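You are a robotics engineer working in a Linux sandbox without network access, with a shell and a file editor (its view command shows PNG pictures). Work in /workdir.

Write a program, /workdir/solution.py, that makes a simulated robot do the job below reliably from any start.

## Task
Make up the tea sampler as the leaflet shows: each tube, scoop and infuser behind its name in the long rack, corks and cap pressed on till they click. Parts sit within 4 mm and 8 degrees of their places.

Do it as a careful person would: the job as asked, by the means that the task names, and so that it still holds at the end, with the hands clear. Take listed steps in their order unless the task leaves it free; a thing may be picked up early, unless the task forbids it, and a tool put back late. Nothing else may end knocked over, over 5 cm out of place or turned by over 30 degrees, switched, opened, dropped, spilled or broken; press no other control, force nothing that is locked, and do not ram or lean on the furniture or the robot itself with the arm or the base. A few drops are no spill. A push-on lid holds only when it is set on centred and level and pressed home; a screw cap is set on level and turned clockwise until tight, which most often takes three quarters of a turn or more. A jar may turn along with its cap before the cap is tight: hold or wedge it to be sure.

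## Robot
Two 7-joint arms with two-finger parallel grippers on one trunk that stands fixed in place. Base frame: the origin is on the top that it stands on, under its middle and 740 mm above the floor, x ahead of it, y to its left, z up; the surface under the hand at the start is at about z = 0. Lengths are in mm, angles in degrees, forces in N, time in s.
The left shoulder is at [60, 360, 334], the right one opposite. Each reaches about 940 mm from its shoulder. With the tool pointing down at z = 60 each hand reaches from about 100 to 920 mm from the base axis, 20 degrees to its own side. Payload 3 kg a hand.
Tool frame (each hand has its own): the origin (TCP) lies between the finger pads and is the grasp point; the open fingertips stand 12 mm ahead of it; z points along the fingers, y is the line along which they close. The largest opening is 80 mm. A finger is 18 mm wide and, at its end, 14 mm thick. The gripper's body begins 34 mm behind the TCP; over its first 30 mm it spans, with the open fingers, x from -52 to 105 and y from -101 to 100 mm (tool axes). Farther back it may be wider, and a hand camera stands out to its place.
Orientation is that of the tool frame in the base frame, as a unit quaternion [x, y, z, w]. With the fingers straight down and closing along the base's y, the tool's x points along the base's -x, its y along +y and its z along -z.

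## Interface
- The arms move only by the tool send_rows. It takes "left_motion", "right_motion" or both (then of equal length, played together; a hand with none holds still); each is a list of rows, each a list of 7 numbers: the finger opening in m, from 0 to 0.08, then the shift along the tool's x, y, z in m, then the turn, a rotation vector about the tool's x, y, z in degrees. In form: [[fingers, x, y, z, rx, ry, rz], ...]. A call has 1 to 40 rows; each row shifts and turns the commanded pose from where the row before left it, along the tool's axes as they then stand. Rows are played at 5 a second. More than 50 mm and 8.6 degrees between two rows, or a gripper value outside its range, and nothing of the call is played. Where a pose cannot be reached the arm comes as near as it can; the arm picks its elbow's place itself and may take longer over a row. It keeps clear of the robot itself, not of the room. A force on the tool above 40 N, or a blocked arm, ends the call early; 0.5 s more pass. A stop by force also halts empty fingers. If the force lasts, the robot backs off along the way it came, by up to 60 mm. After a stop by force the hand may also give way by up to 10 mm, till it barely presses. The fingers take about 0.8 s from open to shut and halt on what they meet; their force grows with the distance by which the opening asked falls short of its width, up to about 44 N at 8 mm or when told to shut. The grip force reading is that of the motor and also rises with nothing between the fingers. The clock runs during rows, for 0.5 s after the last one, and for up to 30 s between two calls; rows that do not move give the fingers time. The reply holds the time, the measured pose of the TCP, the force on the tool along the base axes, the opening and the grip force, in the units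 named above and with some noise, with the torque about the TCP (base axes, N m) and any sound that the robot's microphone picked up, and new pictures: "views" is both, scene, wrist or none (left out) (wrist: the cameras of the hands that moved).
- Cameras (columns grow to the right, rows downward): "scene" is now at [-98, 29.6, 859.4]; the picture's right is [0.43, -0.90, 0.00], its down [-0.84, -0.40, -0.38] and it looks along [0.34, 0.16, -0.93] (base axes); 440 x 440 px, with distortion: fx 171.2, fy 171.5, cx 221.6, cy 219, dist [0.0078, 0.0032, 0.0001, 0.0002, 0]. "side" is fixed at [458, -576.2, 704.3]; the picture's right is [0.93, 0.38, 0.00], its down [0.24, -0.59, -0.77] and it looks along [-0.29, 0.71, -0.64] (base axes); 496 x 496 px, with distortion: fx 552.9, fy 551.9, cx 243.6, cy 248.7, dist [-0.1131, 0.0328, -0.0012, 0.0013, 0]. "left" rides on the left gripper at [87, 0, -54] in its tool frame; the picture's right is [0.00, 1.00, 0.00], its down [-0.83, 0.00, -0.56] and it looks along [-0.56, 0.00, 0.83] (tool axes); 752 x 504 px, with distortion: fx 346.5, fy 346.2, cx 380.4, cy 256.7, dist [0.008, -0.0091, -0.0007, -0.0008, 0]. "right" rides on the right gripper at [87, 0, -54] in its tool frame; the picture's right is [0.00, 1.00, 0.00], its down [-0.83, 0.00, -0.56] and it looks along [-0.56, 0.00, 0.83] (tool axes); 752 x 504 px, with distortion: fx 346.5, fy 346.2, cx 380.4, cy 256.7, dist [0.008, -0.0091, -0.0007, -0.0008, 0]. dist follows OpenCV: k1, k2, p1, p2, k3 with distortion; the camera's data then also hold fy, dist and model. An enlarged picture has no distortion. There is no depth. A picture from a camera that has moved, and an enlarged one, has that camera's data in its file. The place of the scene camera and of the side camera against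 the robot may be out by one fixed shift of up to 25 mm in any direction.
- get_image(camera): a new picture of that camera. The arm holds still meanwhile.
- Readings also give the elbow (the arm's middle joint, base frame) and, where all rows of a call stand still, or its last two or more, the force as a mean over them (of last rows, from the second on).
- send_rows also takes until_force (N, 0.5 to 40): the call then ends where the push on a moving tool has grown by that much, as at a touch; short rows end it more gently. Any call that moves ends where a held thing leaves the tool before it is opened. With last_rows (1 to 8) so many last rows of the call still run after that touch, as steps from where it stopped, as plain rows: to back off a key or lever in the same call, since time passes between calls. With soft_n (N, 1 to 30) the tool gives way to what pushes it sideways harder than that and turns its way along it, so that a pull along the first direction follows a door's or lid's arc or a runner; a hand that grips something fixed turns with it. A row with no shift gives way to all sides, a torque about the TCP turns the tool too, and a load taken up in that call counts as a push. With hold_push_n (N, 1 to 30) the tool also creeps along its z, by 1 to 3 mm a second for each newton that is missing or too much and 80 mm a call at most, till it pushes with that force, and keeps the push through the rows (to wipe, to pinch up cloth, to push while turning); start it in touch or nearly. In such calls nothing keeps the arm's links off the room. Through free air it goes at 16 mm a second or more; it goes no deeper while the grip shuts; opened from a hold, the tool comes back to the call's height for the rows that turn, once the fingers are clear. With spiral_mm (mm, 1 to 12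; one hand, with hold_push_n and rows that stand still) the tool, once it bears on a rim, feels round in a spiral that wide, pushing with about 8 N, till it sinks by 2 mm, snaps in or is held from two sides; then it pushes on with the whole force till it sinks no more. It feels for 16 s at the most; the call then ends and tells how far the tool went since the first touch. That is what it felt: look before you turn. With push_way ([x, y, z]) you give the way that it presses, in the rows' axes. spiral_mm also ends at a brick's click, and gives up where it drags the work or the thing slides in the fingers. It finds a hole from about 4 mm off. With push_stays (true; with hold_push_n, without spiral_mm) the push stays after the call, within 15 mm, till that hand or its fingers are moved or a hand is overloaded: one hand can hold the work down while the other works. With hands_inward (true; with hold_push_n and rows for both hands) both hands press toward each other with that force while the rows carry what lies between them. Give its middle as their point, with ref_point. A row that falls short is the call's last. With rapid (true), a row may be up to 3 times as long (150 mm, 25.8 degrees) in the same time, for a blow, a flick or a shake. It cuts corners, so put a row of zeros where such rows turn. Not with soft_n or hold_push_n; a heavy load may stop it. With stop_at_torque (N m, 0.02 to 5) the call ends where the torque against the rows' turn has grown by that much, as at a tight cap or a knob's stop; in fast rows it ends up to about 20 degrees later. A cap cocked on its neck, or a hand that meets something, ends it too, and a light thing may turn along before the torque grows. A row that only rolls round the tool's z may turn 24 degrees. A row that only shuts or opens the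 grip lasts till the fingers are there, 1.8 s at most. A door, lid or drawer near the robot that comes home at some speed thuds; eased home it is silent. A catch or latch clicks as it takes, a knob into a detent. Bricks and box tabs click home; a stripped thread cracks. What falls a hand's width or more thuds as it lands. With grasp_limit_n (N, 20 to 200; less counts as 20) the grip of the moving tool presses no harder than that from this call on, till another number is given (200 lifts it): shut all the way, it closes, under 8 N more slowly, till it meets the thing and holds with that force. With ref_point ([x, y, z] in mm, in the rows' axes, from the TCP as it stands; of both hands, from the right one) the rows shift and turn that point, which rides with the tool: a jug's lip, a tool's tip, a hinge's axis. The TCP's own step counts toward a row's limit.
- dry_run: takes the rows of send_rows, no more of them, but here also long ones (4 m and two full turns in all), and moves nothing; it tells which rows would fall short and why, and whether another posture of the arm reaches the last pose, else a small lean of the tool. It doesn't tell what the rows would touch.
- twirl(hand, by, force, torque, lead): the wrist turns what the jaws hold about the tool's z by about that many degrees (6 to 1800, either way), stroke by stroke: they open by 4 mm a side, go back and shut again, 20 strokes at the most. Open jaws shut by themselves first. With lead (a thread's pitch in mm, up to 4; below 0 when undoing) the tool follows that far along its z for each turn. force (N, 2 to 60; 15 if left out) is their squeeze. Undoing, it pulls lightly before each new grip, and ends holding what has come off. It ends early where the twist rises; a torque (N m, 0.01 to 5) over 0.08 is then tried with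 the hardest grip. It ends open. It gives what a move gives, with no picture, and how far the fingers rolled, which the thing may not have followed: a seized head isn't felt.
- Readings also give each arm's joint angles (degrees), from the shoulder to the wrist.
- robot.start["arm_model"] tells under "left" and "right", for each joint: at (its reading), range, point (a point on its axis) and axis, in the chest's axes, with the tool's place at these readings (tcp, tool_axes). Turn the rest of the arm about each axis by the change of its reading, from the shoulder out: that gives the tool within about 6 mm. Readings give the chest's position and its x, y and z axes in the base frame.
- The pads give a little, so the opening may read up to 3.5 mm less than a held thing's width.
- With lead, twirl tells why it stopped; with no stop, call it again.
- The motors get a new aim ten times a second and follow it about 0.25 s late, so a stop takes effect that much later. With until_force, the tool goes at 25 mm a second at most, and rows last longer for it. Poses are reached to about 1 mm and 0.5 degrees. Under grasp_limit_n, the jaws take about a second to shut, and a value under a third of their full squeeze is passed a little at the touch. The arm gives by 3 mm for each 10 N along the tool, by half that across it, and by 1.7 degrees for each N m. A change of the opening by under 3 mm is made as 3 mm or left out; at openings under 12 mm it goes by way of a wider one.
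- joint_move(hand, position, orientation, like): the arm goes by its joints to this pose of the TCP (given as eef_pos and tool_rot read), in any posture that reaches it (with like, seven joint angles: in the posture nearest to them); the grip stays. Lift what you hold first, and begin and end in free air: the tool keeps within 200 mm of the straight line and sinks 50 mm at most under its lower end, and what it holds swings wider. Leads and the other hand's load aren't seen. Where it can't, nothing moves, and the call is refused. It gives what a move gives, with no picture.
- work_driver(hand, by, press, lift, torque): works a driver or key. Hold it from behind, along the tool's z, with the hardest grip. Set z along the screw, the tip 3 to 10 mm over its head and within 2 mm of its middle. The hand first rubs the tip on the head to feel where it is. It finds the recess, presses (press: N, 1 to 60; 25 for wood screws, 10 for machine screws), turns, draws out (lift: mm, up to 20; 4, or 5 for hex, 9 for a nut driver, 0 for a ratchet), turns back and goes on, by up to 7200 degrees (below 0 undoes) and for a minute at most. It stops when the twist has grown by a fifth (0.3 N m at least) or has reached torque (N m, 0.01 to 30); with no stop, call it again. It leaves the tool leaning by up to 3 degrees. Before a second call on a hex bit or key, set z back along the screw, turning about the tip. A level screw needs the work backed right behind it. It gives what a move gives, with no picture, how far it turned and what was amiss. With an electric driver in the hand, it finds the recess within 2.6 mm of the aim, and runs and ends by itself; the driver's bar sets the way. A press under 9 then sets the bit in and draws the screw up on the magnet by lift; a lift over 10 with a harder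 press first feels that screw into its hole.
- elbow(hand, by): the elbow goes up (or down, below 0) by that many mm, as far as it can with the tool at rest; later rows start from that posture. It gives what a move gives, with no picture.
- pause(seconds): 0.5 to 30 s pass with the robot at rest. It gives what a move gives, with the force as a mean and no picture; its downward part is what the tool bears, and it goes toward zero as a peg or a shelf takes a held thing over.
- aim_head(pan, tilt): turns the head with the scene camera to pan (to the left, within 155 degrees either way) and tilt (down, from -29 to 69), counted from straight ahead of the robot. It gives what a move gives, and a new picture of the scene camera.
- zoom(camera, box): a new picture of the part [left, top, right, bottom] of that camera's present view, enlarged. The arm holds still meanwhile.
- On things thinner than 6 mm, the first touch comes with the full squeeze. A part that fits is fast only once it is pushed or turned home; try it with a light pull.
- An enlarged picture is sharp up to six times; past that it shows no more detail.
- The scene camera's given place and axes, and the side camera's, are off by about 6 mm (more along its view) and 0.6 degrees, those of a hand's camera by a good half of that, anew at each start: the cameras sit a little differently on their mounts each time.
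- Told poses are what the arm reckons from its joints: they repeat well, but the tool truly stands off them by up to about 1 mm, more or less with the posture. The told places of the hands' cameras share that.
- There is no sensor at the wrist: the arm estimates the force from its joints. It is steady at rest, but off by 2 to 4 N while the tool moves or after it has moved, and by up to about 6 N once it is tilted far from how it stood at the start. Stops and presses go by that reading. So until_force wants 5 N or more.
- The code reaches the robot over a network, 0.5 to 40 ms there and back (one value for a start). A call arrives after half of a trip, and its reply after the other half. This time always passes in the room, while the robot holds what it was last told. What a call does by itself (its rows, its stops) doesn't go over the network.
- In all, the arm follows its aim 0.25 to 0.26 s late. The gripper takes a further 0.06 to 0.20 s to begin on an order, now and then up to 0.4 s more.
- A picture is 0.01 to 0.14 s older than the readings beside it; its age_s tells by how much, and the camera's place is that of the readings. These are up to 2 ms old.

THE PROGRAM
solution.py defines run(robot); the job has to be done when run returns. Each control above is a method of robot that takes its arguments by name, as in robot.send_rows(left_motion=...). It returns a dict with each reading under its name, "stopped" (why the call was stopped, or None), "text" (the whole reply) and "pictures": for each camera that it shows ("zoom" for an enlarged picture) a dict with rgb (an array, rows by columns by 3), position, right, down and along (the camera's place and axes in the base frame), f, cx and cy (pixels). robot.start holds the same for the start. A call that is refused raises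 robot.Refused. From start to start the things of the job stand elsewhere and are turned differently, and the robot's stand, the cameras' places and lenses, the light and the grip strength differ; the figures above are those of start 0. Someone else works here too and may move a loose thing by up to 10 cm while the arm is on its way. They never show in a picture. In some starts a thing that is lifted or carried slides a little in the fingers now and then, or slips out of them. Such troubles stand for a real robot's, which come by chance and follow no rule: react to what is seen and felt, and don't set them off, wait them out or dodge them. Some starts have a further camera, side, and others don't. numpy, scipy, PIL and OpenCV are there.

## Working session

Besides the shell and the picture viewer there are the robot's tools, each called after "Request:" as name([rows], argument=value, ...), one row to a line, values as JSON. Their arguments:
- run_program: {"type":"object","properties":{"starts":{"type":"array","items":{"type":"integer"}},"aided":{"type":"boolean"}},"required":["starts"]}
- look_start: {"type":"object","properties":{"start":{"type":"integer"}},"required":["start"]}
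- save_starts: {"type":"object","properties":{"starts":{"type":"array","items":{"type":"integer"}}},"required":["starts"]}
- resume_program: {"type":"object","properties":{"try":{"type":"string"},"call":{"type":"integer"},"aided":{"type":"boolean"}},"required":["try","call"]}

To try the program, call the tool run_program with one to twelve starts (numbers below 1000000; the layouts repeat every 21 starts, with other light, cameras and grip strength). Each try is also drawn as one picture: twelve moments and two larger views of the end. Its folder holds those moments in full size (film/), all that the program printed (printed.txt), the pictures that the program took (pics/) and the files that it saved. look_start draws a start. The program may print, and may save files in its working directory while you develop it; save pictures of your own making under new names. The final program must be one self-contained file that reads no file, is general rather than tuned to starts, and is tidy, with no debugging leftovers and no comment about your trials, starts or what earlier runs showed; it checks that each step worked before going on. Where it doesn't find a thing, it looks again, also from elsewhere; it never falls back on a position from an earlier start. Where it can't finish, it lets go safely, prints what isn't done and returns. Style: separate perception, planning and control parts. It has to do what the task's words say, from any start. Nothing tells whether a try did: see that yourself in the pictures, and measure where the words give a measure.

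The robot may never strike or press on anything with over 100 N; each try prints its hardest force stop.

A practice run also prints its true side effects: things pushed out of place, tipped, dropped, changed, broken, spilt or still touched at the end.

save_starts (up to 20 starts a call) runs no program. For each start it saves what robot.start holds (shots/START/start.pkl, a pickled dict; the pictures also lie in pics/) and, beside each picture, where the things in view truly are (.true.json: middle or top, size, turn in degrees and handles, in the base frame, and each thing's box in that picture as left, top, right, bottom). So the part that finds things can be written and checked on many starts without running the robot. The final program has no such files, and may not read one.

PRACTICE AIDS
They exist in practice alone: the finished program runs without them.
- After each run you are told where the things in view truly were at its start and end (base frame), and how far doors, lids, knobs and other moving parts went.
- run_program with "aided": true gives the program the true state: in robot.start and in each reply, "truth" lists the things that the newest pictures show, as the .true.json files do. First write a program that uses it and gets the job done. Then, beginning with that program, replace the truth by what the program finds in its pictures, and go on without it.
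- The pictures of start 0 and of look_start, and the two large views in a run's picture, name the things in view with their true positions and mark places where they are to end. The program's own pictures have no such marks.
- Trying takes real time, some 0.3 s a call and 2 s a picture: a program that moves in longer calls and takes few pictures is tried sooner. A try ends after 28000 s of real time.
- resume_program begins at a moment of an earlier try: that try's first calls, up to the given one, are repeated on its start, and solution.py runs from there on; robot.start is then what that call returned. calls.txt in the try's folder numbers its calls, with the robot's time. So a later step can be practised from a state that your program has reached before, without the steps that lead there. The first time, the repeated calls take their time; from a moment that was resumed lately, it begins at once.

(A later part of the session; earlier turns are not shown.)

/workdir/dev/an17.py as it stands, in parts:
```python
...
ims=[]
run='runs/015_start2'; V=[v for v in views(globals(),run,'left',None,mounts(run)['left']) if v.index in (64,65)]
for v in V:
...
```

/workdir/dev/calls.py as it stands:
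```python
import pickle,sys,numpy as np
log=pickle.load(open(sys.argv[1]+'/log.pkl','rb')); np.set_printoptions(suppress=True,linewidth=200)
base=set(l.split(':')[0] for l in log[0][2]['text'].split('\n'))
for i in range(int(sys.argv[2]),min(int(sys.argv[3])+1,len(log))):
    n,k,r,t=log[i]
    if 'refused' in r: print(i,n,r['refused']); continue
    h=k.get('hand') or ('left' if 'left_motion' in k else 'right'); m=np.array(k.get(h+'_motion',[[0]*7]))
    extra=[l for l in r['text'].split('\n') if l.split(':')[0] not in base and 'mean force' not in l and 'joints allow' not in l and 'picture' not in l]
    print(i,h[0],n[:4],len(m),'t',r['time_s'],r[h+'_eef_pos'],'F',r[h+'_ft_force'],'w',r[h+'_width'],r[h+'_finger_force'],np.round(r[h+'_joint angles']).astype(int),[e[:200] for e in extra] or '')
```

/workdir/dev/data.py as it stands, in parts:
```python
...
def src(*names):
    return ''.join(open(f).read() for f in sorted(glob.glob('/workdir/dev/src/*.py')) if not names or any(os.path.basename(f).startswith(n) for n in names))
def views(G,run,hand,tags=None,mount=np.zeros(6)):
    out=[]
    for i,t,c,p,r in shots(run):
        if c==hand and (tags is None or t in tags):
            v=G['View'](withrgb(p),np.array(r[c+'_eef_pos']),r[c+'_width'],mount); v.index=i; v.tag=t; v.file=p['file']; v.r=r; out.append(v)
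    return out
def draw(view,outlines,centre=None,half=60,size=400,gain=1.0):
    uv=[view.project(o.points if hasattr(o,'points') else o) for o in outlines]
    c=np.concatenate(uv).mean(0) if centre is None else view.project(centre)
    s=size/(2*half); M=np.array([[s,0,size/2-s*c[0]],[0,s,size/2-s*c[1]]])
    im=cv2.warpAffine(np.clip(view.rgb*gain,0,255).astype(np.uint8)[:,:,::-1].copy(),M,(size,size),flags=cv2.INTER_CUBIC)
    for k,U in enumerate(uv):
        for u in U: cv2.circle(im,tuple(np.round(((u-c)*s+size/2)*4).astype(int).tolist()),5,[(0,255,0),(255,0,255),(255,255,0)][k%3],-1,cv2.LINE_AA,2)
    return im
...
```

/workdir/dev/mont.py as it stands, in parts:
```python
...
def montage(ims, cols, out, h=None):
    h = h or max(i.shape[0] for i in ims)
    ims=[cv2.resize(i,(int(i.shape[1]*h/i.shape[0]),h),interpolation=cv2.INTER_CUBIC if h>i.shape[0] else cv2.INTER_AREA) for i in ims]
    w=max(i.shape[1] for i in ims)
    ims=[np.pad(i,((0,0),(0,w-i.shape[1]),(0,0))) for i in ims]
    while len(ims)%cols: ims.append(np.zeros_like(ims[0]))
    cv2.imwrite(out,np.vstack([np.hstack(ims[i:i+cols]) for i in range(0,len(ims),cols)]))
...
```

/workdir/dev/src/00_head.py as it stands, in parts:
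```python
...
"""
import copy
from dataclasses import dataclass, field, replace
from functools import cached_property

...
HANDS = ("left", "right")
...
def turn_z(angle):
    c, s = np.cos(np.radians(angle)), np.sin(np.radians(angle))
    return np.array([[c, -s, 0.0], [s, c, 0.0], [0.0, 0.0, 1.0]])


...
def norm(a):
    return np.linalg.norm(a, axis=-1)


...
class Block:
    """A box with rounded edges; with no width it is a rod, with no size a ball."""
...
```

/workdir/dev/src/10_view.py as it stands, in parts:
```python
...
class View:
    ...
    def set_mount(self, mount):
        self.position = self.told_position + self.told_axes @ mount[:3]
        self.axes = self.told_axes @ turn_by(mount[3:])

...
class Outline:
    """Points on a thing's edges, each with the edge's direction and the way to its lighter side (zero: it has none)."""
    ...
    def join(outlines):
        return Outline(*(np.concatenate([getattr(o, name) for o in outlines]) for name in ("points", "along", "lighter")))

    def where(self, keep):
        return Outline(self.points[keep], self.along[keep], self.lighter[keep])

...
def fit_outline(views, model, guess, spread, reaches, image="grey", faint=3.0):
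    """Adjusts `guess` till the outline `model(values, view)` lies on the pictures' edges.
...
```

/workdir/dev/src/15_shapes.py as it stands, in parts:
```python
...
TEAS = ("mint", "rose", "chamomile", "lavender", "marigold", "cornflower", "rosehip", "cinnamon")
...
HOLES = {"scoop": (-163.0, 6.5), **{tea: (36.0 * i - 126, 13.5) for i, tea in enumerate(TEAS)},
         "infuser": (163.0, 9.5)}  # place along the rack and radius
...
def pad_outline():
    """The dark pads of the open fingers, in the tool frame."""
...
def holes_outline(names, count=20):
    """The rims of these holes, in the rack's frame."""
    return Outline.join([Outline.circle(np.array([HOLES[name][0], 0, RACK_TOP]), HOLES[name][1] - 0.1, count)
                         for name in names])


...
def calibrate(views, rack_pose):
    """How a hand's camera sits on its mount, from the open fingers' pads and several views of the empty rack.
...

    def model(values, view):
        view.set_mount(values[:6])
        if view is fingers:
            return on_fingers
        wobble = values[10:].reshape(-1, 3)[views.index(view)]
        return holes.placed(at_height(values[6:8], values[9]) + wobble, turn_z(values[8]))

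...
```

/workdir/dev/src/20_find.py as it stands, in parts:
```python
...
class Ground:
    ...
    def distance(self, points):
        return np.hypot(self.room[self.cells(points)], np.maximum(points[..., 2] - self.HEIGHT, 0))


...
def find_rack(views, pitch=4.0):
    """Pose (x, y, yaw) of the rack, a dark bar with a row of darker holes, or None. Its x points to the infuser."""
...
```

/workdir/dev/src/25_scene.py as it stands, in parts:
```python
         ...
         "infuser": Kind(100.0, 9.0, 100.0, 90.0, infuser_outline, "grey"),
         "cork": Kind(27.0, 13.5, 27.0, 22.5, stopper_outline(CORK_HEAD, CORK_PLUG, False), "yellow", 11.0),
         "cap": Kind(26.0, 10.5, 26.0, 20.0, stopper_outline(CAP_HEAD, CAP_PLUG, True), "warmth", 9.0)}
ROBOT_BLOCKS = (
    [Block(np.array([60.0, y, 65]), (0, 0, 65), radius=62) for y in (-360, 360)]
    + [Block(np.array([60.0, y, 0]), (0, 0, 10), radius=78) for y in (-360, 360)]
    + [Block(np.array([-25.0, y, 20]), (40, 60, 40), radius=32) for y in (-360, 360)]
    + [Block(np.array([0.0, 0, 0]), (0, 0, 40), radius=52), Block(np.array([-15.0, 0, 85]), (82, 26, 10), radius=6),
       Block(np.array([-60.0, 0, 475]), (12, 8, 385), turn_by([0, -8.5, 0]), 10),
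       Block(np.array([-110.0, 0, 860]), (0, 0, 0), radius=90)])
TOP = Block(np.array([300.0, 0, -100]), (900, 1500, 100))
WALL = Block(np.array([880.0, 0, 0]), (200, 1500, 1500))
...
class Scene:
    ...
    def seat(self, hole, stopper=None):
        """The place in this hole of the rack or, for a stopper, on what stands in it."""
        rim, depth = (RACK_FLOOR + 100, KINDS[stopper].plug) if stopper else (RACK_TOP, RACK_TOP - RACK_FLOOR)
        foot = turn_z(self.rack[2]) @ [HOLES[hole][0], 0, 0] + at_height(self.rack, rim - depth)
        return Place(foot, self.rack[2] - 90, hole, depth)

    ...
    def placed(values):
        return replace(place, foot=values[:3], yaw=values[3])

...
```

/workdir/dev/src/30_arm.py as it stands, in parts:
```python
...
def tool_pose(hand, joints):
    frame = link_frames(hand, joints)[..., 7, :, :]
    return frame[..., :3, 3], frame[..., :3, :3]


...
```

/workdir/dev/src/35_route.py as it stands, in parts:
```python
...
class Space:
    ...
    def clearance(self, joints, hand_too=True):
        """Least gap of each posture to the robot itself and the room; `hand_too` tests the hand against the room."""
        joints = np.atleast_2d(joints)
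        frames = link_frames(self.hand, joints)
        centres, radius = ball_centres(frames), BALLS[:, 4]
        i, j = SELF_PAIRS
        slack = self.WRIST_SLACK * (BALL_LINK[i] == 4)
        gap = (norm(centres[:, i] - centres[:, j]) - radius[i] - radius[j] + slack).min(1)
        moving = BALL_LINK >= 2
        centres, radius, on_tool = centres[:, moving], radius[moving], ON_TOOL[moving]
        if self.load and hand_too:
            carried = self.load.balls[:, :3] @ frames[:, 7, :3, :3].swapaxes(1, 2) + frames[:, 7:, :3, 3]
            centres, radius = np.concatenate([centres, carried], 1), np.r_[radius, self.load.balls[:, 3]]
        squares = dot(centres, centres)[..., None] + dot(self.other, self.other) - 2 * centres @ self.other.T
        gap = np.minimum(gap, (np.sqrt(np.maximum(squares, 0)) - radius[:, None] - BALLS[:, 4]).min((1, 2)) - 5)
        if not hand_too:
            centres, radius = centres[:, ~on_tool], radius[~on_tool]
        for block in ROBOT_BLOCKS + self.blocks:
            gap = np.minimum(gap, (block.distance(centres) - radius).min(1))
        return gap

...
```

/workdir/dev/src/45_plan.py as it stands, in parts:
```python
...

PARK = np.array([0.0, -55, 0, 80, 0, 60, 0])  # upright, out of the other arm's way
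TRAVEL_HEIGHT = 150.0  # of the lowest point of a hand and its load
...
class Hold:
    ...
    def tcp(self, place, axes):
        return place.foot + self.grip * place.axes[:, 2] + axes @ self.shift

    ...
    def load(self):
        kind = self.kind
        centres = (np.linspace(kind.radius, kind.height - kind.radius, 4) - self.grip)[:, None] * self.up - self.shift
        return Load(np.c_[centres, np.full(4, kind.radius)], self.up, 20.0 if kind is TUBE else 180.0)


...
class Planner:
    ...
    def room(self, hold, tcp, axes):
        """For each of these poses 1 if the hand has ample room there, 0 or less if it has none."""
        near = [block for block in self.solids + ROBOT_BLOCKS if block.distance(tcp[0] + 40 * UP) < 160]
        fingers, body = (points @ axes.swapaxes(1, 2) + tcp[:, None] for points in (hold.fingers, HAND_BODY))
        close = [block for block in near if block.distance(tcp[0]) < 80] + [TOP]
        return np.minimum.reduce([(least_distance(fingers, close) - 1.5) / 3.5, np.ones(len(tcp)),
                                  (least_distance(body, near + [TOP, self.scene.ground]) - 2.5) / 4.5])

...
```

```bash
cd /workdir && cat > dev/an18.py <<'E'
import sys,time; sys.path.insert(0,'dev')
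from data import *; from mont import montage
exec(src()); np.set_printoptions(precision=2,suppress=True,linewidth=200)
run='runs/015_start2'
V=views(globals(),run,'left')
V=V[4:7]+V[2:4]
pads=pad_outline()
fingers = copy.copy(V[0])
fingers.grey = np.median([view.grey for view in V], 0).astype(np.float32)
fingers.free = np.ones_like(fingers.free)
on_fingers = Outline.join([pads] * 3).placed(fingers.tcp, fingers.tool_axes)
def pads_only(values, view):
    view.set_mount(values); return on_fingers
spread = [4, 4, 7, 0.3, 0.3, 0.3]
F=[]
for down in (0,-4,4):
    for along in (0,-7,7):
        f=fit_outline([fingers], pads_only, [0, down, along, 0, 0, 0], spread, (14, 8, 4, 2), faint=6); print(down,along,f); F.append(f)
f=max(F,key=lambda f:f.support); fingers.set_mount(f.values); fingers.rgb=np.repeat(fingers.grey[...,None],3,2)
ims=[draw(fingers,[on_fingers.where(np.tile(np.arange(74)//37==k,3))],half=70,gain=2) for k in (0,1)]
for v in V[:2]:
    v.set_mount(f.values)
    ims.append(draw(v,[holes_outline(TEAS).placed(np.array([308.1,223.8,0]),turn_z(-87.6))],half=200,gain=2))
montage(ims,4,'v/a.png')
E
OMP_NUM_THREADS=1 python3 dev/an18.py
```

```text
0 0 Fit(values=array([0.91, 0.88, 3.8 , 0.01, 0.07, 0.15]), support=np.float64(0.21621621621621623))
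0 -7 Fit(values=array([ -1.31,  -4.21, -11.13,   0.06,  -0.01,  -0.02]), support=np.float64(0.25675675675675674))
0 7 Fit(values=array([ 0.37, -1.09,  8.18,  0.04,  0.03,  0.05]), support=np.float64(0.3783783783783784))
-4 0 Fit(values=array([-1.29, -8.36, -5.05,  0.  ,  0.06,  0.07]), support=np.float64(0.47297297297297297))
-4 -7 Fit(values=array([-1.29, -8.34, -5.07,  0.01,  0.06,  0.07]), support=np.float64(0.4864864864864865))
-4 7 Fit(values=array([ 0.32, -1.2 ,  8.21, -0.01,  0.04,  0.01]), support=np.float64(0.3918918918918919))
4 0 Fit(values=array([0.01, 4.28, 1.05, 0.  , 0.04, 0.06]), support=np.float64(0.06756756756756757))
4 -7 Fit(values=array([-0.4 ,  1.29, -8.26, -0.  , -0.07, -0.11]), support=np.float64(0.1891891891891892))
4 7 Fit(values=array([-1.08,  2.57,  6.49,  0.01, -0.03, -0.06]), support=np.float64(0.20270270270270271))
```

View /workdir/v/a.png

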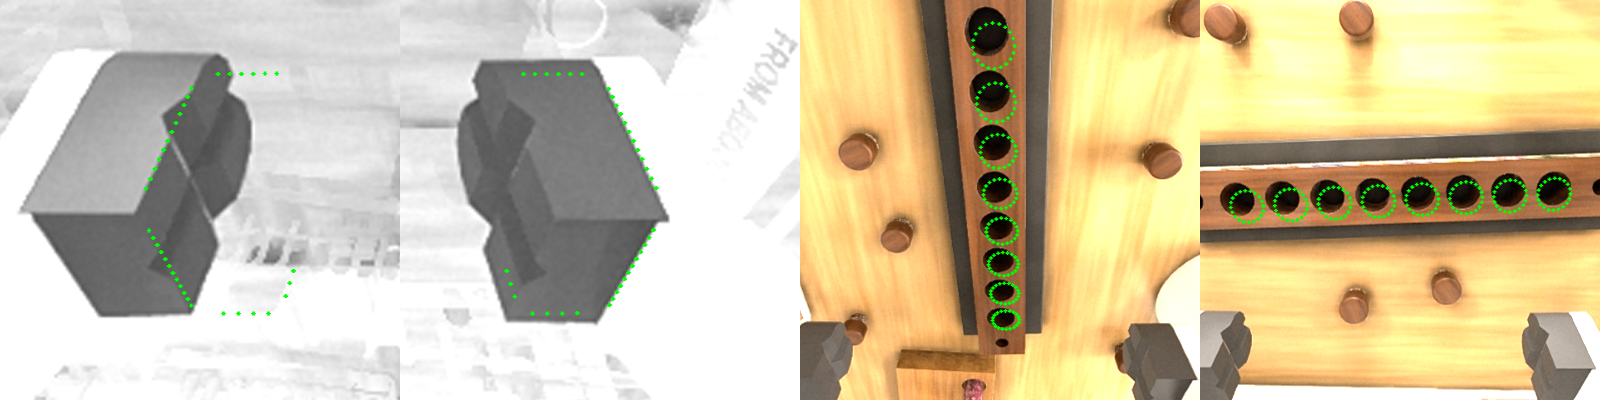

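```bash
cd /workdir && python3 - <<'E'
import re
p='dev/src/15_shapes.py'; s=open(p).read()
old=s[s.index("    spread = [4, 4, 7, 0.3, 0.3, 0.3]\n"):s.index("    def model(values, view):\n        view.set_mount(values[:6])")]
new='''    spread = [4, 4, 7, 0.3, 0.3, 0.3]
    mount = max((fit_outline([fingers], pads_only, [*shift, 0, 0, 0], spread, (14, 8, 4, 2), faint=6)
                 for shift in itertools.product((0, -3.5, 3.5, -7, 7), (0, -3.5, 3.5, -7, 7), (0, -7, 7))),
                key=lambda fit: fit.support).values

'''
s=s.replace(old,new); open(p,'w').write(s)
p='dev/src/00_head.py'; s=open(p).read(); s=s.replace("import copy\n","import copy\nimport itertools\n"); open(p,'w').write(s)
E
cat > dev/an18.py <<'E'
import sys,time; sys.path.insert(0,'dev')
from data import *; from mont import montage
exec(src()); np.set_printoptions(precision=2,suppress=True,linewidth=200)
for n in (1,2,7,10):
  run='runs/015_start%d'%n
  W={h:views(globals(),run,h)[:7] for h in HANDS}
  pose=find_rack(W['left'][1:4]+W['right'][1:4])
  for h in HANDS:
    V=W[h]; t=time.time(); f=calibrate(V[4:7]+V[2:4],pose); print(n,h,f.values[:10],round(f.support,2),round(time.time()-t,1))
E
OMP_NUM_THREADS=1 python3 dev/an18.py; python3 -c "
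import pickle,numpy as np
M=pickle.load(open('/workdir/dev/m13.pkl','rb')); A=np.array([M[n][h] for n in M for h in ('left','right')]); print(A.std(0).round(2),abs(A).max(0).round(2))"
```

```text
1 left [ -1.34  -0.72  -7.01  -0.25  -0.07  -0.27 266.51   1.42 -90.37  -0.71] 0.96 0.6
1 right [  0.79   0.97   7.67   0.03  -0.05  -0.06 266.31   0.25 -90.52  -0.21] 0.99 0.6
2 left [  3.27  -4.07   3.5   -0.16   0.03  -0.3  307.94 224.13 -87.55  -0.05] 0.99 0.6
2 right [ -2.7   -2.15   0.53  -0.18   0.32   0.14 308.08 223.75 -87.63  -0.16] 1.0 0.6
7 left [  1.08   0.07  -3.2   -0.65   0.08   0.07 228.11 -19.17 -82.55   0.97] 0.99 0.6
7 right [  0.97  -1.51   6.48  -0.2    0.05   0.01 227.92 -19.63 -82.64   0.15] 0.99 0.6
10 left [ -0.74   0.02   4.38   0.06   0.23  -0.14 287.75 -20.12 -79.38  -0.05] 0.99 0.6
10 right [  0.45   1.45  -2.88   0.12   0.09   0.1  287.55 -20.09 -79.46  -0.11] 0.99 0.6
[1.84 2.09 3.98 0.2  0.21 0.19] [4.61 4.8  9.12 0.55 0.59 0.47]
```

```bash
cd /workdir && python3 - <<'E'
import pickle,collections,re
C=collections.Counter(); K=collections.Counter()
for n in (1,2,7,10):
    log=pickle.load(open('runs/015_start%d/log.pkl'%n,'rb'))
    base=set(l.split(':')[0] for l in log[0][2]['text'].split('\n'))
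    for name,k,r,t in log:
        for key in r: K[key]+=1
        for l in r.get('text','').split('\n'):
            if l.split(':')[0] not in base: C[re.sub(r'-?\d+(\.\d+)?','N',l)[:330]]+=1
for l,c in C.most_common(40): print(c,l)
print({k:c for k,c in K.items() if c<1000})
E
sed -n '/route right None/,+3p' runs/015_start10/notes.txt | head -12; python3 dev/calls.py runs/015_start10 198 205
```

```text
687 left joints allow a turn about the tool's z of: [N, N]
638 right joints allow a turn about the tool's z of: [N, N]
466 left_mean force: [N, N, N]
466 right_mean force: [N, N, N]
25 heard: snap
9 left hand out of reach, approached as far as the arm can: row N (row N: the arm would meet the robot's body; short by N mm and N degrees)
3 left hand out of reach, approached as far as the arm can: row N (row N: the arm would meet the other arm; short by N mm and N degrees)
2 stopped in row N (left hand): the force on the tool changed by as much as was asked; the commanded pose now lies on the row's line, as far along as the tool got
{'arm_model': 4, "left joints allow a turn about the tool's z of": 687, "right joints allow a turn about the tool's z of": 638, 'left_mean force': 466, 'right_mean force': 466, 'heard': 25, 'stopped in row 9 (left hand)': 1, 'stopped in row 6 (left hand)': 1, 'left hand out of reach, approached as far as the arm can': 12}
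203 route right None
203 route right None
203 route right None
203 route right 1
198 l send 3 t 363.1 [310.7, -143.4, 103.8] F [0.2, 0.2, -1.1] w 36.8 0.0 [ 41  25  22 124 -17  33 -43] 
199 l send 6 t 364.9 [310.2, -143.1, 183.4] F [0.1, -1.1, -1.1] w 36.8 0.2 [ 37  16  27 124 -10  42 -47] 
200 l send 3 t 366.0 [310.7, -143.7, 240.9] F [-0.9, 0.9, -0.7] w 36.8 0.0 [ 36  10  28 122  -6  50 -50] 
201 l send 2 t 366.9 [310.7, -143.8, 240.7] F [-1.0, 0.9, -0.8] w 36.8 0.0 [ 36  10  28 122  -6  50 -50] 
202 l join 1 t 371.6 [498.1, 59.1, 731.1] F [-1.1, -1.0, -1.4] w 36.8 0.0 [ 19 -22  13 101  -4  55 -25] 
203 l join 1 t 375.8 [134.2, 360.4, 1071.3] F [0.5, -2.6, -0.6] w 36.8 0.2 [-81 -46 -16  75  88  96 -30] 
204 r join 1 t 397.0 [134.9, -360.6, 1070.7] F [0.4, -2.0, -0.3] w 36.7 0.1 [  0 -55   0  80   0  60   0] 
205 l join 1 t 399.1 [334.0, 599.5, 736.2] F [-1.3, -1.4, -1.7] w 36.8 0.0 [-73 -38   7 104  40  93 -38] 
```

```bash
cd /workdir && python3 - <<'E'
import pickle,numpy as np
np.set_printoptions(suppress=True,linewidth=200)
for n in (1,2,7,10):
    log=pickle.load(open('runs/015_start%d/log.pkl'%n,'rb')); D=[]
    for i,(name,k,r,t) in enumerate(log):
        if name=='joint_move' and 'refused' not in r:
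            h=k['hand']; d=np.abs(np.array(r[h+'_joint angles'])-k['like']).max(); D.append(d)
            if d>6:
                j=i-1
                while 'refused' in log[j][2]: j-=1
                print(n,i,h,'from',np.round(log[j][2][h+'_joint angles']),'like',np.round(k['like']),'got',np.round(r[h+'_joint angles']),'dt',round(r['time_s']-log[j][2]['time_s'],1), r['text'].split('\n')[0][:100])
        elif name=='joint_move': print(n,i,r['refused'][:200])
    print(n,len(D),np.percentile(D,[50,90,99]).round(1))
E
```

```text
1 156 left from [ 42. -31. -10. 111.  -2.  53. -87.] like [  0. -55.   0.  80.   0.  60.   0.] got [ 46. -52.   9.  77. -54.  75.  24.] dt 3.3 time_s: 291.8
1 233 left from [-13. -64.  72. 165.  66.  70.  53.] like [ -7. -59.  36. 122.  33.  65.  26.] got [  3. -54.  33. 123.  23.  61.  33.] dt 4.2 time_s: 409.2
1 387 right from [-12. -31.  25.  98. -17.  60.  16.] like [  0. -55.   0.  80.   0.  60.   0.] got [-20. -54.  -3.  79.  24.  63. -12.] dt 1.8 time_s: 615.6
1 445 left from [ 16. -22.  18. 106.  -5.  50. -79.] like [  0. -55.   0.  80.   0.  60.   0.] got [-81. -46. -16.  75.  88.  96. -30.] dt 3.4 time_s: 694.0
1 466 right from [ 24. -23.  10. 101.  -2.  55.   6.] like [  0. -55.   0.  80.   0.  60.   0.] got [-81. -46. -16.  75.  88.  96. -30.] dt 4.5 time_s: 733.3
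1 476 left from [-90. -52. 138.  65.  33.  75.   3.] like [-71. -11. 139. 122.  10.  50.  10.] got [-65. -12. 133. 122.  12.  50.   9.] dt 2.4 time_s: 750.9
1 509 left from [ -0. -14.  33. 106. -15.  44. -10.] like [  0. -55.   0.  80.   0.  60.   0.] got [-80. -46. -16.  75.  88.  96. -30.] dt 4.0 time_s: 806.6
1 97 [ 1.5  3.7 88.3]
2 4 right from [ 18. -25.   3.  92.  -0.  65.  21.] like [  0. -55.   0.  80.   0.  60.   0.] got [-81. -46. -16.  75.  89.  96. -30.] dt 3.5 time_s: 7.1
2 28 right from [  7.  -3.  35.  87. -24.  62. -88.] like [  0. -55.   0.  80.   0.  60.   0.] got [ 46. -52.   8.  77. -54.  75.  24.] dt 3.4 time_s: 51.2
2 40 right from [  0. -55.   0.  80.  -0.  60.   0.] like [ -6. -62.  31. 121.  29.  69.  -6.] got [  1. -58.  30. 122.  22.  66.  -1.] dt 1.9 time_s: 93.0
2 61 right from [ 25.  -4.  16.  74. -12.  66.  -6.] like [  0. -55.   0.  80.   0.  60.   0.] got [-81. -46. -16.  75.  88.  96. -30.] dt 3.8 time_s: 131.9
2 69 [ 0.9  3.5 88.5]
7 30 right from [-11. -27.  38.  96. -12.  57. -64.] like [  0. -55.   0.  80.   0.  60.   0.] got [ 46. -52.   8.  77. -54.  75.  24.] dt 2.8 time_s: 51.3
7 62 left from [ -4. -28.  19. 100. -11.  68. -17.] like [  0. -55.   0.  80.   0.  60.   0.] got [-41. -52.  -7.  77.  48.  72. -22.] dt 2.8 time_s: 124.2
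7 83 right from [ 28. -31.   7. 111.   2.  53. -15.] like [  0. -55.   0.  80.   0.  60.   0.] got [ 46. -52.   9.  77. -55.  75.  24.] dt 2.8 time_s: 161.0
7 129 right from [ -9. -25.  27.  97. -16.  65.   4.] like [  0. -55.   0.  80.   0.  60.   0.] got [ 46. -52.   9.  77. -55.  75.  25.] dt 3.0 time_s: 245.1
7 152 left from [ -1. -21.  29. 102. -31.  78. -32.] like [  0. -55.   0.  80.   0.  60.   0.] got [-63. -49. -12.  75.  72.  85. -29.] dt 3.3 time_s: 284.9
7 182 right from [ 43.  27.  31. 103.  -3.  44. -48.] like [  55.   -6.   12.  128.   15.   67. -131.] got [  48.   -6.   19.  128.   16.   67. -132.] dt 2.9 time_s: 336.9
7 215 left from [ 15. -24.  20. 103.  -2.  54. -76.] like [  0. -55.   0.  80.   0.  60.   0.] got [-63. -49. -12.  75.  71.  85. -28.] dt 3.3 time_s: 395.4
7 466 left from [ -1. -28.  21.  91. -15.  61. -30.] like [  0. -55.   0.  80.   0.  60.   0.] got [-40. -52.  -7.  77.  48.  71. -22.] dt 2.9 time_s: 729.6
7 488 right from [ 24. -26.  14. 105.  -1.  54.   4.] like [  0. -55.   0.  80.   0.  60.   0.] got [ 46. -52.   8.  77. -54.  75.  25.] dt 2.7 time_s: 766.1
7 153 [ 1.   3.7 62.7]
10 138 left from [ 18. -28.  11. 105.   2.  62. -86.] like [  0. -55.   0.  80.   0.  60.   0.] got [ 46. -52.   8.  76. -54.  75.  24.] dt 3.3 time_s: 261.6
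10 182 right from [-12. -21.  28. 100. -17.  59. -22.] like [  0. -55.   0.  80.   0.  60.   0.] got [-81. -46. -16.  75.  89.  96. -30.] dt 4.0 time_s: 338.4
10 203 left from [ 19. -22.  13. 101.  -4.  55. -25.] like [  0. -55.   0.  80.   0.  60.   0.] got [-81. -46. -16.  75.  88.  96. -30.] dt 4.2 time_s: 375.8
10 254 right from [ 62.  10.  20. 136.  15.  23. -52.] like [ 60.  -0.   3. 145.  26.  31. -85.] got [ 48.  -0.  15. 145.  27.  31. -85.] dt 1.5 time_s: 477.2
10 271 right from [ 25. -27.   7. 112.  12.  45. -42.] like [  0. -55.   0.  80.   0.  60.   0.] got [ 46. -52.   8.  77. -54.  75.  24.] dt 3.0 time_s: 500.8
10 465 left from [ -9. -22.  32.  99. -16.  63. -72.] like [  0. -55.   0.  80.   0.  60.   0.] got [ 46. -52.   9.  76. -54.  75.  24.] dt 2.9 time_s: 762.5
10 515 left from [ 36.  19.  46. 114.   1.  47. -71.] like [ 15.  -4.  11. 122. -11.  74. -48.] got [  9.  -4.  17. 122. -11.  74. -48.] dt 2.5 time_s: 847.6
10 541 left from [ 35.  18.  47. 114.   1.  48. -71.] like [ 15.  -5.  11. 122. -11.  75. -48.] got [  8.  -5.  18. 122. -10.  75. -48.] dt 1.8 time_s: 897.6
10 567 left from [ 35.  19.  46. 114.   1.  47. -71.] like [ 15.  -4.  11. 122. -11.  74. -48.] got [  9.  -5.  17. 122. -11.  74. -48.] dt 2.5 time_s: 945.6
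10 150 [ 1.1  3.2 71.8]
```

```bash
cd /workdir && python3 - <<'E'
import pickle,numpy as np,sys
sys.path.insert(0,'dev')
from data import *
exec(src('00','30'))
np.set_printoptions(suppress=True,linewidth=200)
R=[]
for n in (1,2,7,10):
    log=pickle.load(open('runs/015_start%d/log.pkl'%n,'rb')); D=[]
    for i,(name,k,r,t) in enumerate(log):
        if name=='joint_move' and 'refused' not in r and k['like'][1]==-55:
            h=k['hand']; a=np.array(log[i-1][2][h+'_joint angles']); b=np.array(r[h+'_joint angles'])
            line=np.linspace(a,k['like'],30); tcp=tool_pose(h,line)[0]
            dev=norm(tcp-np.linspace(tcp[0],tcp[-1],30)).max()
            R.append((round(dev),round(b[0]),n,i,h[0],a.round().astype(int).tolist()))
for r in sorted(R)[::2]: print(*r)
E
```

```text
2 0 1 414 r [-20, -54, -3, 79, 24, 63, -12]
16 0 7 35 r [46, -52, 9, 77, -54, 75, 24]
16 0 10 158 l [46, -52, 8, 77, -54, 75, 24]
16 0 10 485 l [46, -52, 9, 76, -54, 75, 24]
30 0 7 253 l [-63, -49, -12, 76, 71, 85, -29]
42 0 10 213 l [-21, -55, 28, 102, 21, 90, 0]
44 0 10 4 r [4, -37, 3, 106, 1, 64, 6]
46 0 1 4 r [7, -35, 3, 104, 1, 64, 9]
46 0 7 547 l [-15, -50, 26, 103, 18, 87, 4]
48 -20 1 387 r [-12, -31, 25, 98, -17, 60, 16]
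48 0 1 486 r [-81, -46, -16, 75, 88, 96, -30]
48 0 2 67 r [-81, -46, -16, 75, 88, 96, -30]
50 0 2 39 l [-16, -66, 24, 124, 20, 71, -56]
55 0 1 12 l [12, -39, 6, 105, 10, 79, 16]
55 0 7 12 l [12, -39, 6, 105, 10, 79, 16]
55 0 10 523 l [12, -39, 6, 105, 10, 79, 16]
55 0 10 575 l [12, -39, 6, 105, 10, 79, 16]
58 -41 7 62 l [-4, -28, 19, 100, -11, 68, -17]
58 0 10 506 r [-10, -58, 30, 121, 25, 66, 18]
60 46 7 129 r [-9, -25, 27, 97, -16, 65, 4]
61 0 2 75 l [26, -39, -6, 105, 7, 78, 20]
61 0 2 97 l [26, -39, -6, 105, 8, 77, 20]
61 0 2 119 l [26, -39, -6, 105, 7, 78, 19]
61 0 7 556 r [-5, -33, 28, 96, 14, 77, 21]
61 0 10 558 r [-4, -33, 28, 96, 13, 78, 21]
71 -81 10 182 r [-12, -21, 28, 100, -17, 59, -22]
72 46 10 465 l [-9, -22, 32, 99, -16, 63, -72]
77 0 7 194 r [26, -41, 2, 119, -1, 62, -95]
80 46 10 138 l [18, -28, 11, 105, 2, 62, -86]
84 -81 10 203 l [19, -22, 13, 101, -4, 55, -25]
86 0 1 117 r [31, -34, -1, 114, 0, 53, -22]
88 46 7 83 r [28, -31, 7, 111, 2, 53, -15]
92 -81 1 445 l [16, -22, 18, 106, -5, 50, -79]
94 -81 2 61 r [25, -4, 16, 74, -12, 66, -6]
105 46 2 28 r [7, -3, 35, 87, -24, 62, -88]
```

```bash
cd /workdir && cat dev/an16.py; OMP_NUM_THREADS=1 python3 dev/an16.py 2>&1 | tail -40; cat dev/t2.py
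```

```text
import sys,re,collections; sys.path.insert(0,'dev')
from data import *
exec(src()); np.set_printoptions(precision=1,suppress=True,linewidth=200)
D=pickle.load(open('dev/probes.pkl','rb'))
S=[]
for h,oq,q,op,w,free in D:
    p,A=tool_pose(h,q); P=np.r_[HAND_BODY,np.concatenate(finger_parts(op*1000))]
    if abs(p[1])>150 and 'body' in w: S.append((P@A.T+p)*[1,np.sign(p[1]),1])
S=np.array(S); part=np.where(P[:,2]>-33.9,0,np.where(P[:,0]<-25,1,np.where(P[:,0]>25,2,3))); part[len(HAND_BODY):]=0
def shapes(x): return [Block(np.array([60+x[0],360,0]),(0,0,x[1]),radius=x[2]),Block(np.array([x[3],360,0]),(40,x[4],x[5]),radius=x[6])]
def shapes2(x): return [Can(np.array([60+x[0],360,0]),0,x[1],x[2]-x[7]),Block(np.array([x[3],360,0]),(40,x[4],x[5]),radius=x[6]-x[7])]
for f,x0 in ((shapes,[0,100,100,-25,60,40,40,0,0,0,0]),(shapes2,[0,130,100,-25,60,40,40,20,0,0,0])):
    def res(x,full=False):
        d=np.min([b.distance(S) for b in f(x)],0)-x[7]*(f is shapes2)-np.r_[x[8:11],0][part]
        return (d.min(1),part[d.argmin(1)]) if full else np.r_[d.min(1),.02*(x-x0)]
    r=least_squares(res,np.array(x0,float),loss='soft_l1',f_scale=3,diff_step=1e-3,x_scale=1); d,pt=res(r.x,True); print(r.x,np.percentile(d,[0,5,25,50,75,95,100]))
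    for k in range(4): print('  ',k,(pt==k).sum(),np.percentile(d[pt==k],[0,5,25,50,75,95,100]))
# other arm stops
G=[]
for h,oq,q,op,w,free in D:
    if 'other' in w:
        c=ball_centres(link_frames(h,q)); o=ball_centres(link_frames(other_hand(h),oq)); g=norm(c[:,None]-o)-BALLS[:,4,None]-BALLS[:,4]; i,j=np.unravel_index(g.argmin(),g.shape); G.append((i,j,g.min()))
G=np.array(G); print('other',np.percentile(G[:,2],[0,5,25,50,75,95,100]))
for i in np.unique(G[:,0]): print(int(i),BALLS[int(i)],np.sort(G[G[:,0]==i,2]).round(),set(G[G[:,0]==i,1].astype(int).tolist()))
[ -0.8 124.   96.6  -1.   51.8  39.3  33.2  -0.    6.    4.3  -8.1] [-20.1  -8.1  -3.   -0.1   3.4  10.   70.2]
   0 63 [-14.6 -12.3  -3.7  -0.1   4.1  10.7  70.2]
   1 27 [-9.5 -7.7 -2.  -0.1  2.4 15.2 44.5]
   2 96 [-20.1  -7.5  -2.5   0.    2.7   8.4  23.3]
   3 173 [-12.6  -7.1  -3.   -0.    3.5   7.8  44.9]
[ -0.7 176.8  96.6 -16.5  56.8  36.4  36.  -32.7   7.5   4.6  -8. ] [-15.6  -6.3  -2.6  -0.1   3.2  10.4  68.5]
   0 69 [-15.6 -10.2  -3.4   0.1   3.5  13.   68.5]
   1 27 [-6.  -4.2 -2.3 -0.1  2.1 14.9 44.1]
   2 94 [-7.3 -4.9 -2.1 -0.1  2.5 10.4 23.1]
   3 169 [-12.7  -7.   -2.8   0.    3.4   7.8  44.6]
other [-38.3 -30.5  -6.3   2.1   9.1  16.5  29.7]
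26 [  4.   0.  88. -95.  32.] [1.] {7}
27 [  4.   0.  92. -60.  35.] [-12. -10.  -6.] {7}
28 [ 4.  0. 82.  0. 50.] [-38. -35. -33. -31. -30. -28. -26. -26. -21. -20. -10.  -9.  -9.  -7.  -2.  -2.  -1.   1.   2.   4.   5.   6.  16.  19.] {1, 6, 7}
29 [ 4.  0. 35.  0. 50.] [9.] {7}
32 [  5.  88. -10.   0.  46.] [-1.  5. 12. 14. 15. 16. 30.] {7}
33 [ 5. 88. 38.  0. 46.] [-6. -4. -3. -2. -1. -1. -0. -0.  1.  1.  2.  3.  3.  3.  4.  6.  7.  7.  8.  9.  9. 10. 12. 12. 13. 13. 15. 16. 17. 20.] {2, 7}
35 [  7.   0. -80. -56.  27.] [10.] {1}
46 [   7.    0.   70. -122.   24.] [6.] {7}
48 [  7.  90.   0. -58.  22.] [-11.   2.] {1}
def run(robot):
    job=Job(robot); g=job.rig; w=job.worker; rng=np.random.default_rng(int(abs(g.pose('left')[0][1])*10)); out=[]
    for h in HANDS:
        p=g.pose(h)[0]; g.line(h,np.array([min(p[0],500),p[1],380]))
    for h in HANDS:
        w.park(other_hand(h)); s=1 if h=='left' else -1
        for O,bear,home in (((60,-360*s),(-10*s,120*s),(330,-200*s)),((20,0),(-110,110),(330,0)),((60,360*s),(-120,120),(380,300*s))):
          for yaw0 in (0,120,-120):
            Q=postures(h,at_height(home,280),tool_axes(yaw0,0)); c=w.space(h).comfort(Q[None])-np.abs(Q[:,2])/200-np.abs(Q[:,4])/200
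            if not len(Q): continue
            try: w.travel(h,[Q[c.argmax()]])
            except Setback: continue
            p0,A0=g.aim[h]; q0=g.joints(h); n=0
            for k in range(300):
                if n>=22: break
                b=rng.uniform(*sorted(bear)); u=turn_z(b)[:,0]; z=rng.choice([22,25,25,25,50,75,95,105,140]); A=tool_axes(yaw0+rng.uniform(-70,70),rng.uniform(-55,40)); op=rng.choice([.032,.038])
                a=at_height(O,z)+u*250; path=follow(h,q0,a,A)[:,0]
                if joint_margin(path).min()<3: continue
                fine=[path[-1]]
                for i in range(1,39): fine.append(follow(h,fine[-1],a-u*5*i,A)[-1,0])
                fine=np.array(fine)
                if joint_margin(fine[:22]).min()<1: continue
                n+=1
                rows=[[op,*((a-p0)@A0/1000).tolist(),*turn_of(A0.T@A).tolist()]]+[[op,*(-u@A*.005).tolist(),0,0,0]]*38
                try: r=robot._r.dry_run(**{h+'_motion':rows})
                except robot.Refused as e: print(e); continue
                out.append((h,g.joints(other_hand(h)),fine,op,r['text']))
    print(len(out)); print(out[0][-1][:900]); print(out[-1][-1][:900])
    import pickle; pickle.dump(out,open('probe.pkl','wb'))
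```

```bash
cd /workdir && cat > dev/an19.py <<'E'
import sys; sys.path.insert(0,'dev')
from data import *
exec(src()); np.set_printoptions(precision=0,suppress=True,linewidth=200)
for n in range(21,42):
    sc=pickle.load(open('dev/sc%d.pkl'%n,'rb')); o=[]
    for nm,p in [(q.name,q.middle) for q in sc.parts]+[('@'+h,sc.seat(h).foot) for h in HOLES]:
        d=min(norm(p[:2]-[60,360]),norm(p[:2]-[60,-360])); m=norm(p[:2])
        if d<175: o.append('%s %d(%d,%d)'%(nm,d,p[0],p[1]))
        if m<150: o.append('%s M%d(%d,%d)'%(nm,m,p[0],p[1]))
    print(n%21,sc.rack,' '.join(o))
E
OMP_NUM_THREADS=1 python3 dev/an19.py
```

```text
0 [203. 181. -93.] rose 156(175,465) cap M101(61,-80) cork 142(16,223) cork 134(95,230) cork M97(75,61) @scoop 151(210,343) @mint 158(209,306) @rose 172(207,270)
1 [266.   0. -91.] 
2 [308. 224. -88.] cork 126(152,447)
3 [260. 320. -90.] cork 134(159,269) cork M118(88,78)
4 [277. 241. -86.] cork 139(88,223) cork 133(135,249)
5 [247.  76. -87.] cork M116(91,71) cap M137(69,-119) cork M136(133,-26)
6 [266.  19. -88.] cork 132(140,255) cork 110(170,-348)
7 [228. -20. -83.] cork M126(115,52)
8 [259.  20.  88.] cork M147(136,-56)
9 [269. 232. -88.] cork 159(149,227) cork M89(45,77)
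10 [288. -20. -80.] cork 167(118,-202) cork 149(144,236) cork M117(56,-103) cap 143(149,-247) cork M113(100,-53)
11 [246. 319. -93.] cork 141(135,240) cork 169(24,194)
12 [266. 104. -89.] cork M121(87,83) cork 113(167,398) cork M116(114,22) cap M139(137,-24)
13 [276. 120. -81.] cork 146(172,454) cork 140(97,224) cork M138(47,-129) cork M127(121,40)
14 [ 297.   27. -101.] cap 158(145,-226) cork M149(146,29)
15 [287. 229. -94.] cap M116(114,16)
16 [260. 219. -90.] rose 168(178,480) cork 166(165,231)
17 [252.  34. -91.] cork M149(149,-2) cork 168(140,211)
18 [ 306.  211. -102.] cork 163(167,236) cork M126(58,-111)
19 [260. -33.  82.] cork 147(206,355) cork M91(45,79) cap 115(125,-264)
20 [260.  28. -91.] cork M143(143,-14) cork M94(92,-22) cork M95(82,48) cork M132(-18,-131)
```

```bash
cd /workdir && python3 - <<'E'
def sub(p,a,b):
    s=open('dev/src/'+p).read(); assert s.count(a)==1,(p,a,s.count(a)); open('dev/src/'+p,'w').write(s.replace(a,b))
sub('25_scene.py','TOP = Block(','KEEP_OUT = ROBOT_BLOCKS + [Block(np.array([60.0, y, 0]), (0, 0, 124), radius=95) for y in (-360, 360)]  # as the robot reckons\nTOP = Block(')
sub('25_scene.py','27.0, 22.5, stopper','27.0, 24.0, stopper')
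sub('35_route.py','for block in ROBOT_BLOCKS + self.blocks','for block in KEEP_OUT + self.blocks')
sub('35_route.py','.min((1, 2)) - 5)','.min((1, 2)) - 8)')
sub('45_plan.py','self.solids + ROBOT_BLOCKS if block.distance(tcp[0] + 40','self.solids + KEEP_OUT if block.distance(tcp[0] + 40')
sub('45_plan.py','PARK = np.array([0.0, -55, 0, 80, 0, 60, 0])','PARK = np.array([0.0, -62, 0, 100, 0, 65, 0])')
E
cat > dev/sub.py <<'E'
def sub(p,a,b,n=1):
    s=open('/workdir/dev/src/'+p).read(); assert s.count(a)==n,(p,a,s.count(a)); open('/workdir/dev/src/'+p,'w').write(s.replace(a,b))
E
rm -f /tmp/hard_*; export OMP_NUM_THREADS=1; (python3 dev/plan_test.py 21 23 24 25 27 30 31 > /tmp/p1.txt 2>&1 &  python3 dev/plan_test.py 32 33 34 36 37 40 41 > /tmp/p2.txt 2>&1; wait); cat /tmp/p1.txt /tmp/p2.txt
```

```text
0 158 mintR15 roseL50 chamR15 laveL30 mariL30 cornL15 roseL-30 cinnL kL> kR15 kR15 cork NONE kR30 kR kR kR-25(0.38) kL scooL-60(0.19) infuL capL15
2 56 mintR roseL30 chamR laveL15 mariL15 cornL roseL cinnL kL-55(0.20) kL30 kR kR kR kR kR kL15 scooL30 infuR capL
3 110 mintR15 roseL35 chamR15 laveL50 mariR cornL35 roseL30 cinnR kL30 kL-35 cork NONE kR15 kR kR kR kR scooL30 infuR capR
4 68 mintR roseL40 chamR laveL30 mariR cornL15 roseL15 cinnR kR kR30 kR15 kR kR kR kR kR scooL35 infuR capR-90
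6 39 mintL15 roseR chamL laveR15 mariL cornL roseR cinnL kR30 kR kR kR kR kR kR cork NONE scooR infuL capL
9 72 mintR roseL50 chamR laveL30 mariR15 cornL15 roseL30 cinnR kL-30 kR15 kR kR15 kR kR20 kR kR scooL35 infuR capR
10 32 mintL roseR chamR laveR15 mariL15 cornR roseR cinnL kR15 kR15 kL15 kL kL kL15 kL kL scooR infuR capL15
11 124 mintR30 roseL-35 chamR15 laveL50(0.49) mariR cornL40 roseL30 cinnR kL30 kL-35 kR-20(0.46) kR cork NONE kR30 kR kR scooL30 infuR capR
12 80 mintR15 roseR15 chamR laveL mariL cornL roseL15 cinnL cork NONE kR kR kR kR kR15 kR kL15 scooL60(0.42) infuL capL
13 82 mintR15 roseR15 chamR laveL15 mariL cornL roseL30 cinnL kL-45(0.48)> kR kR kR15 kR kR kR kR kL15 scooL55(0.11) infuR capL
15 59 mintR roseL35 chamR laveL30 mariR cornL15 roseL cinnR kL-30 kR15 kR kR kR15 kR kR kL scooL30 infuR capR55(0.42)
16 87 mintR roseL50 chamR laveL30 mariR15 cornL15 roseL30 cinnR kL-35 kR-20 kR kR-15(0.44) kR kR kR kR scooL45 infuR capR> capR60
19 37 mintL roseR15 chamR laveR mariR15 cornL roseR cinnL kL kL kL kL kR15 kR kR kR10 scooL infuL cap NONE
20 72 mintL15 roseR chamR laveL mariL cornL roseR cinnL kR kR-35 kR kL-35 kR kR kL kL-20 scooR5(0.48) infuL capL
```

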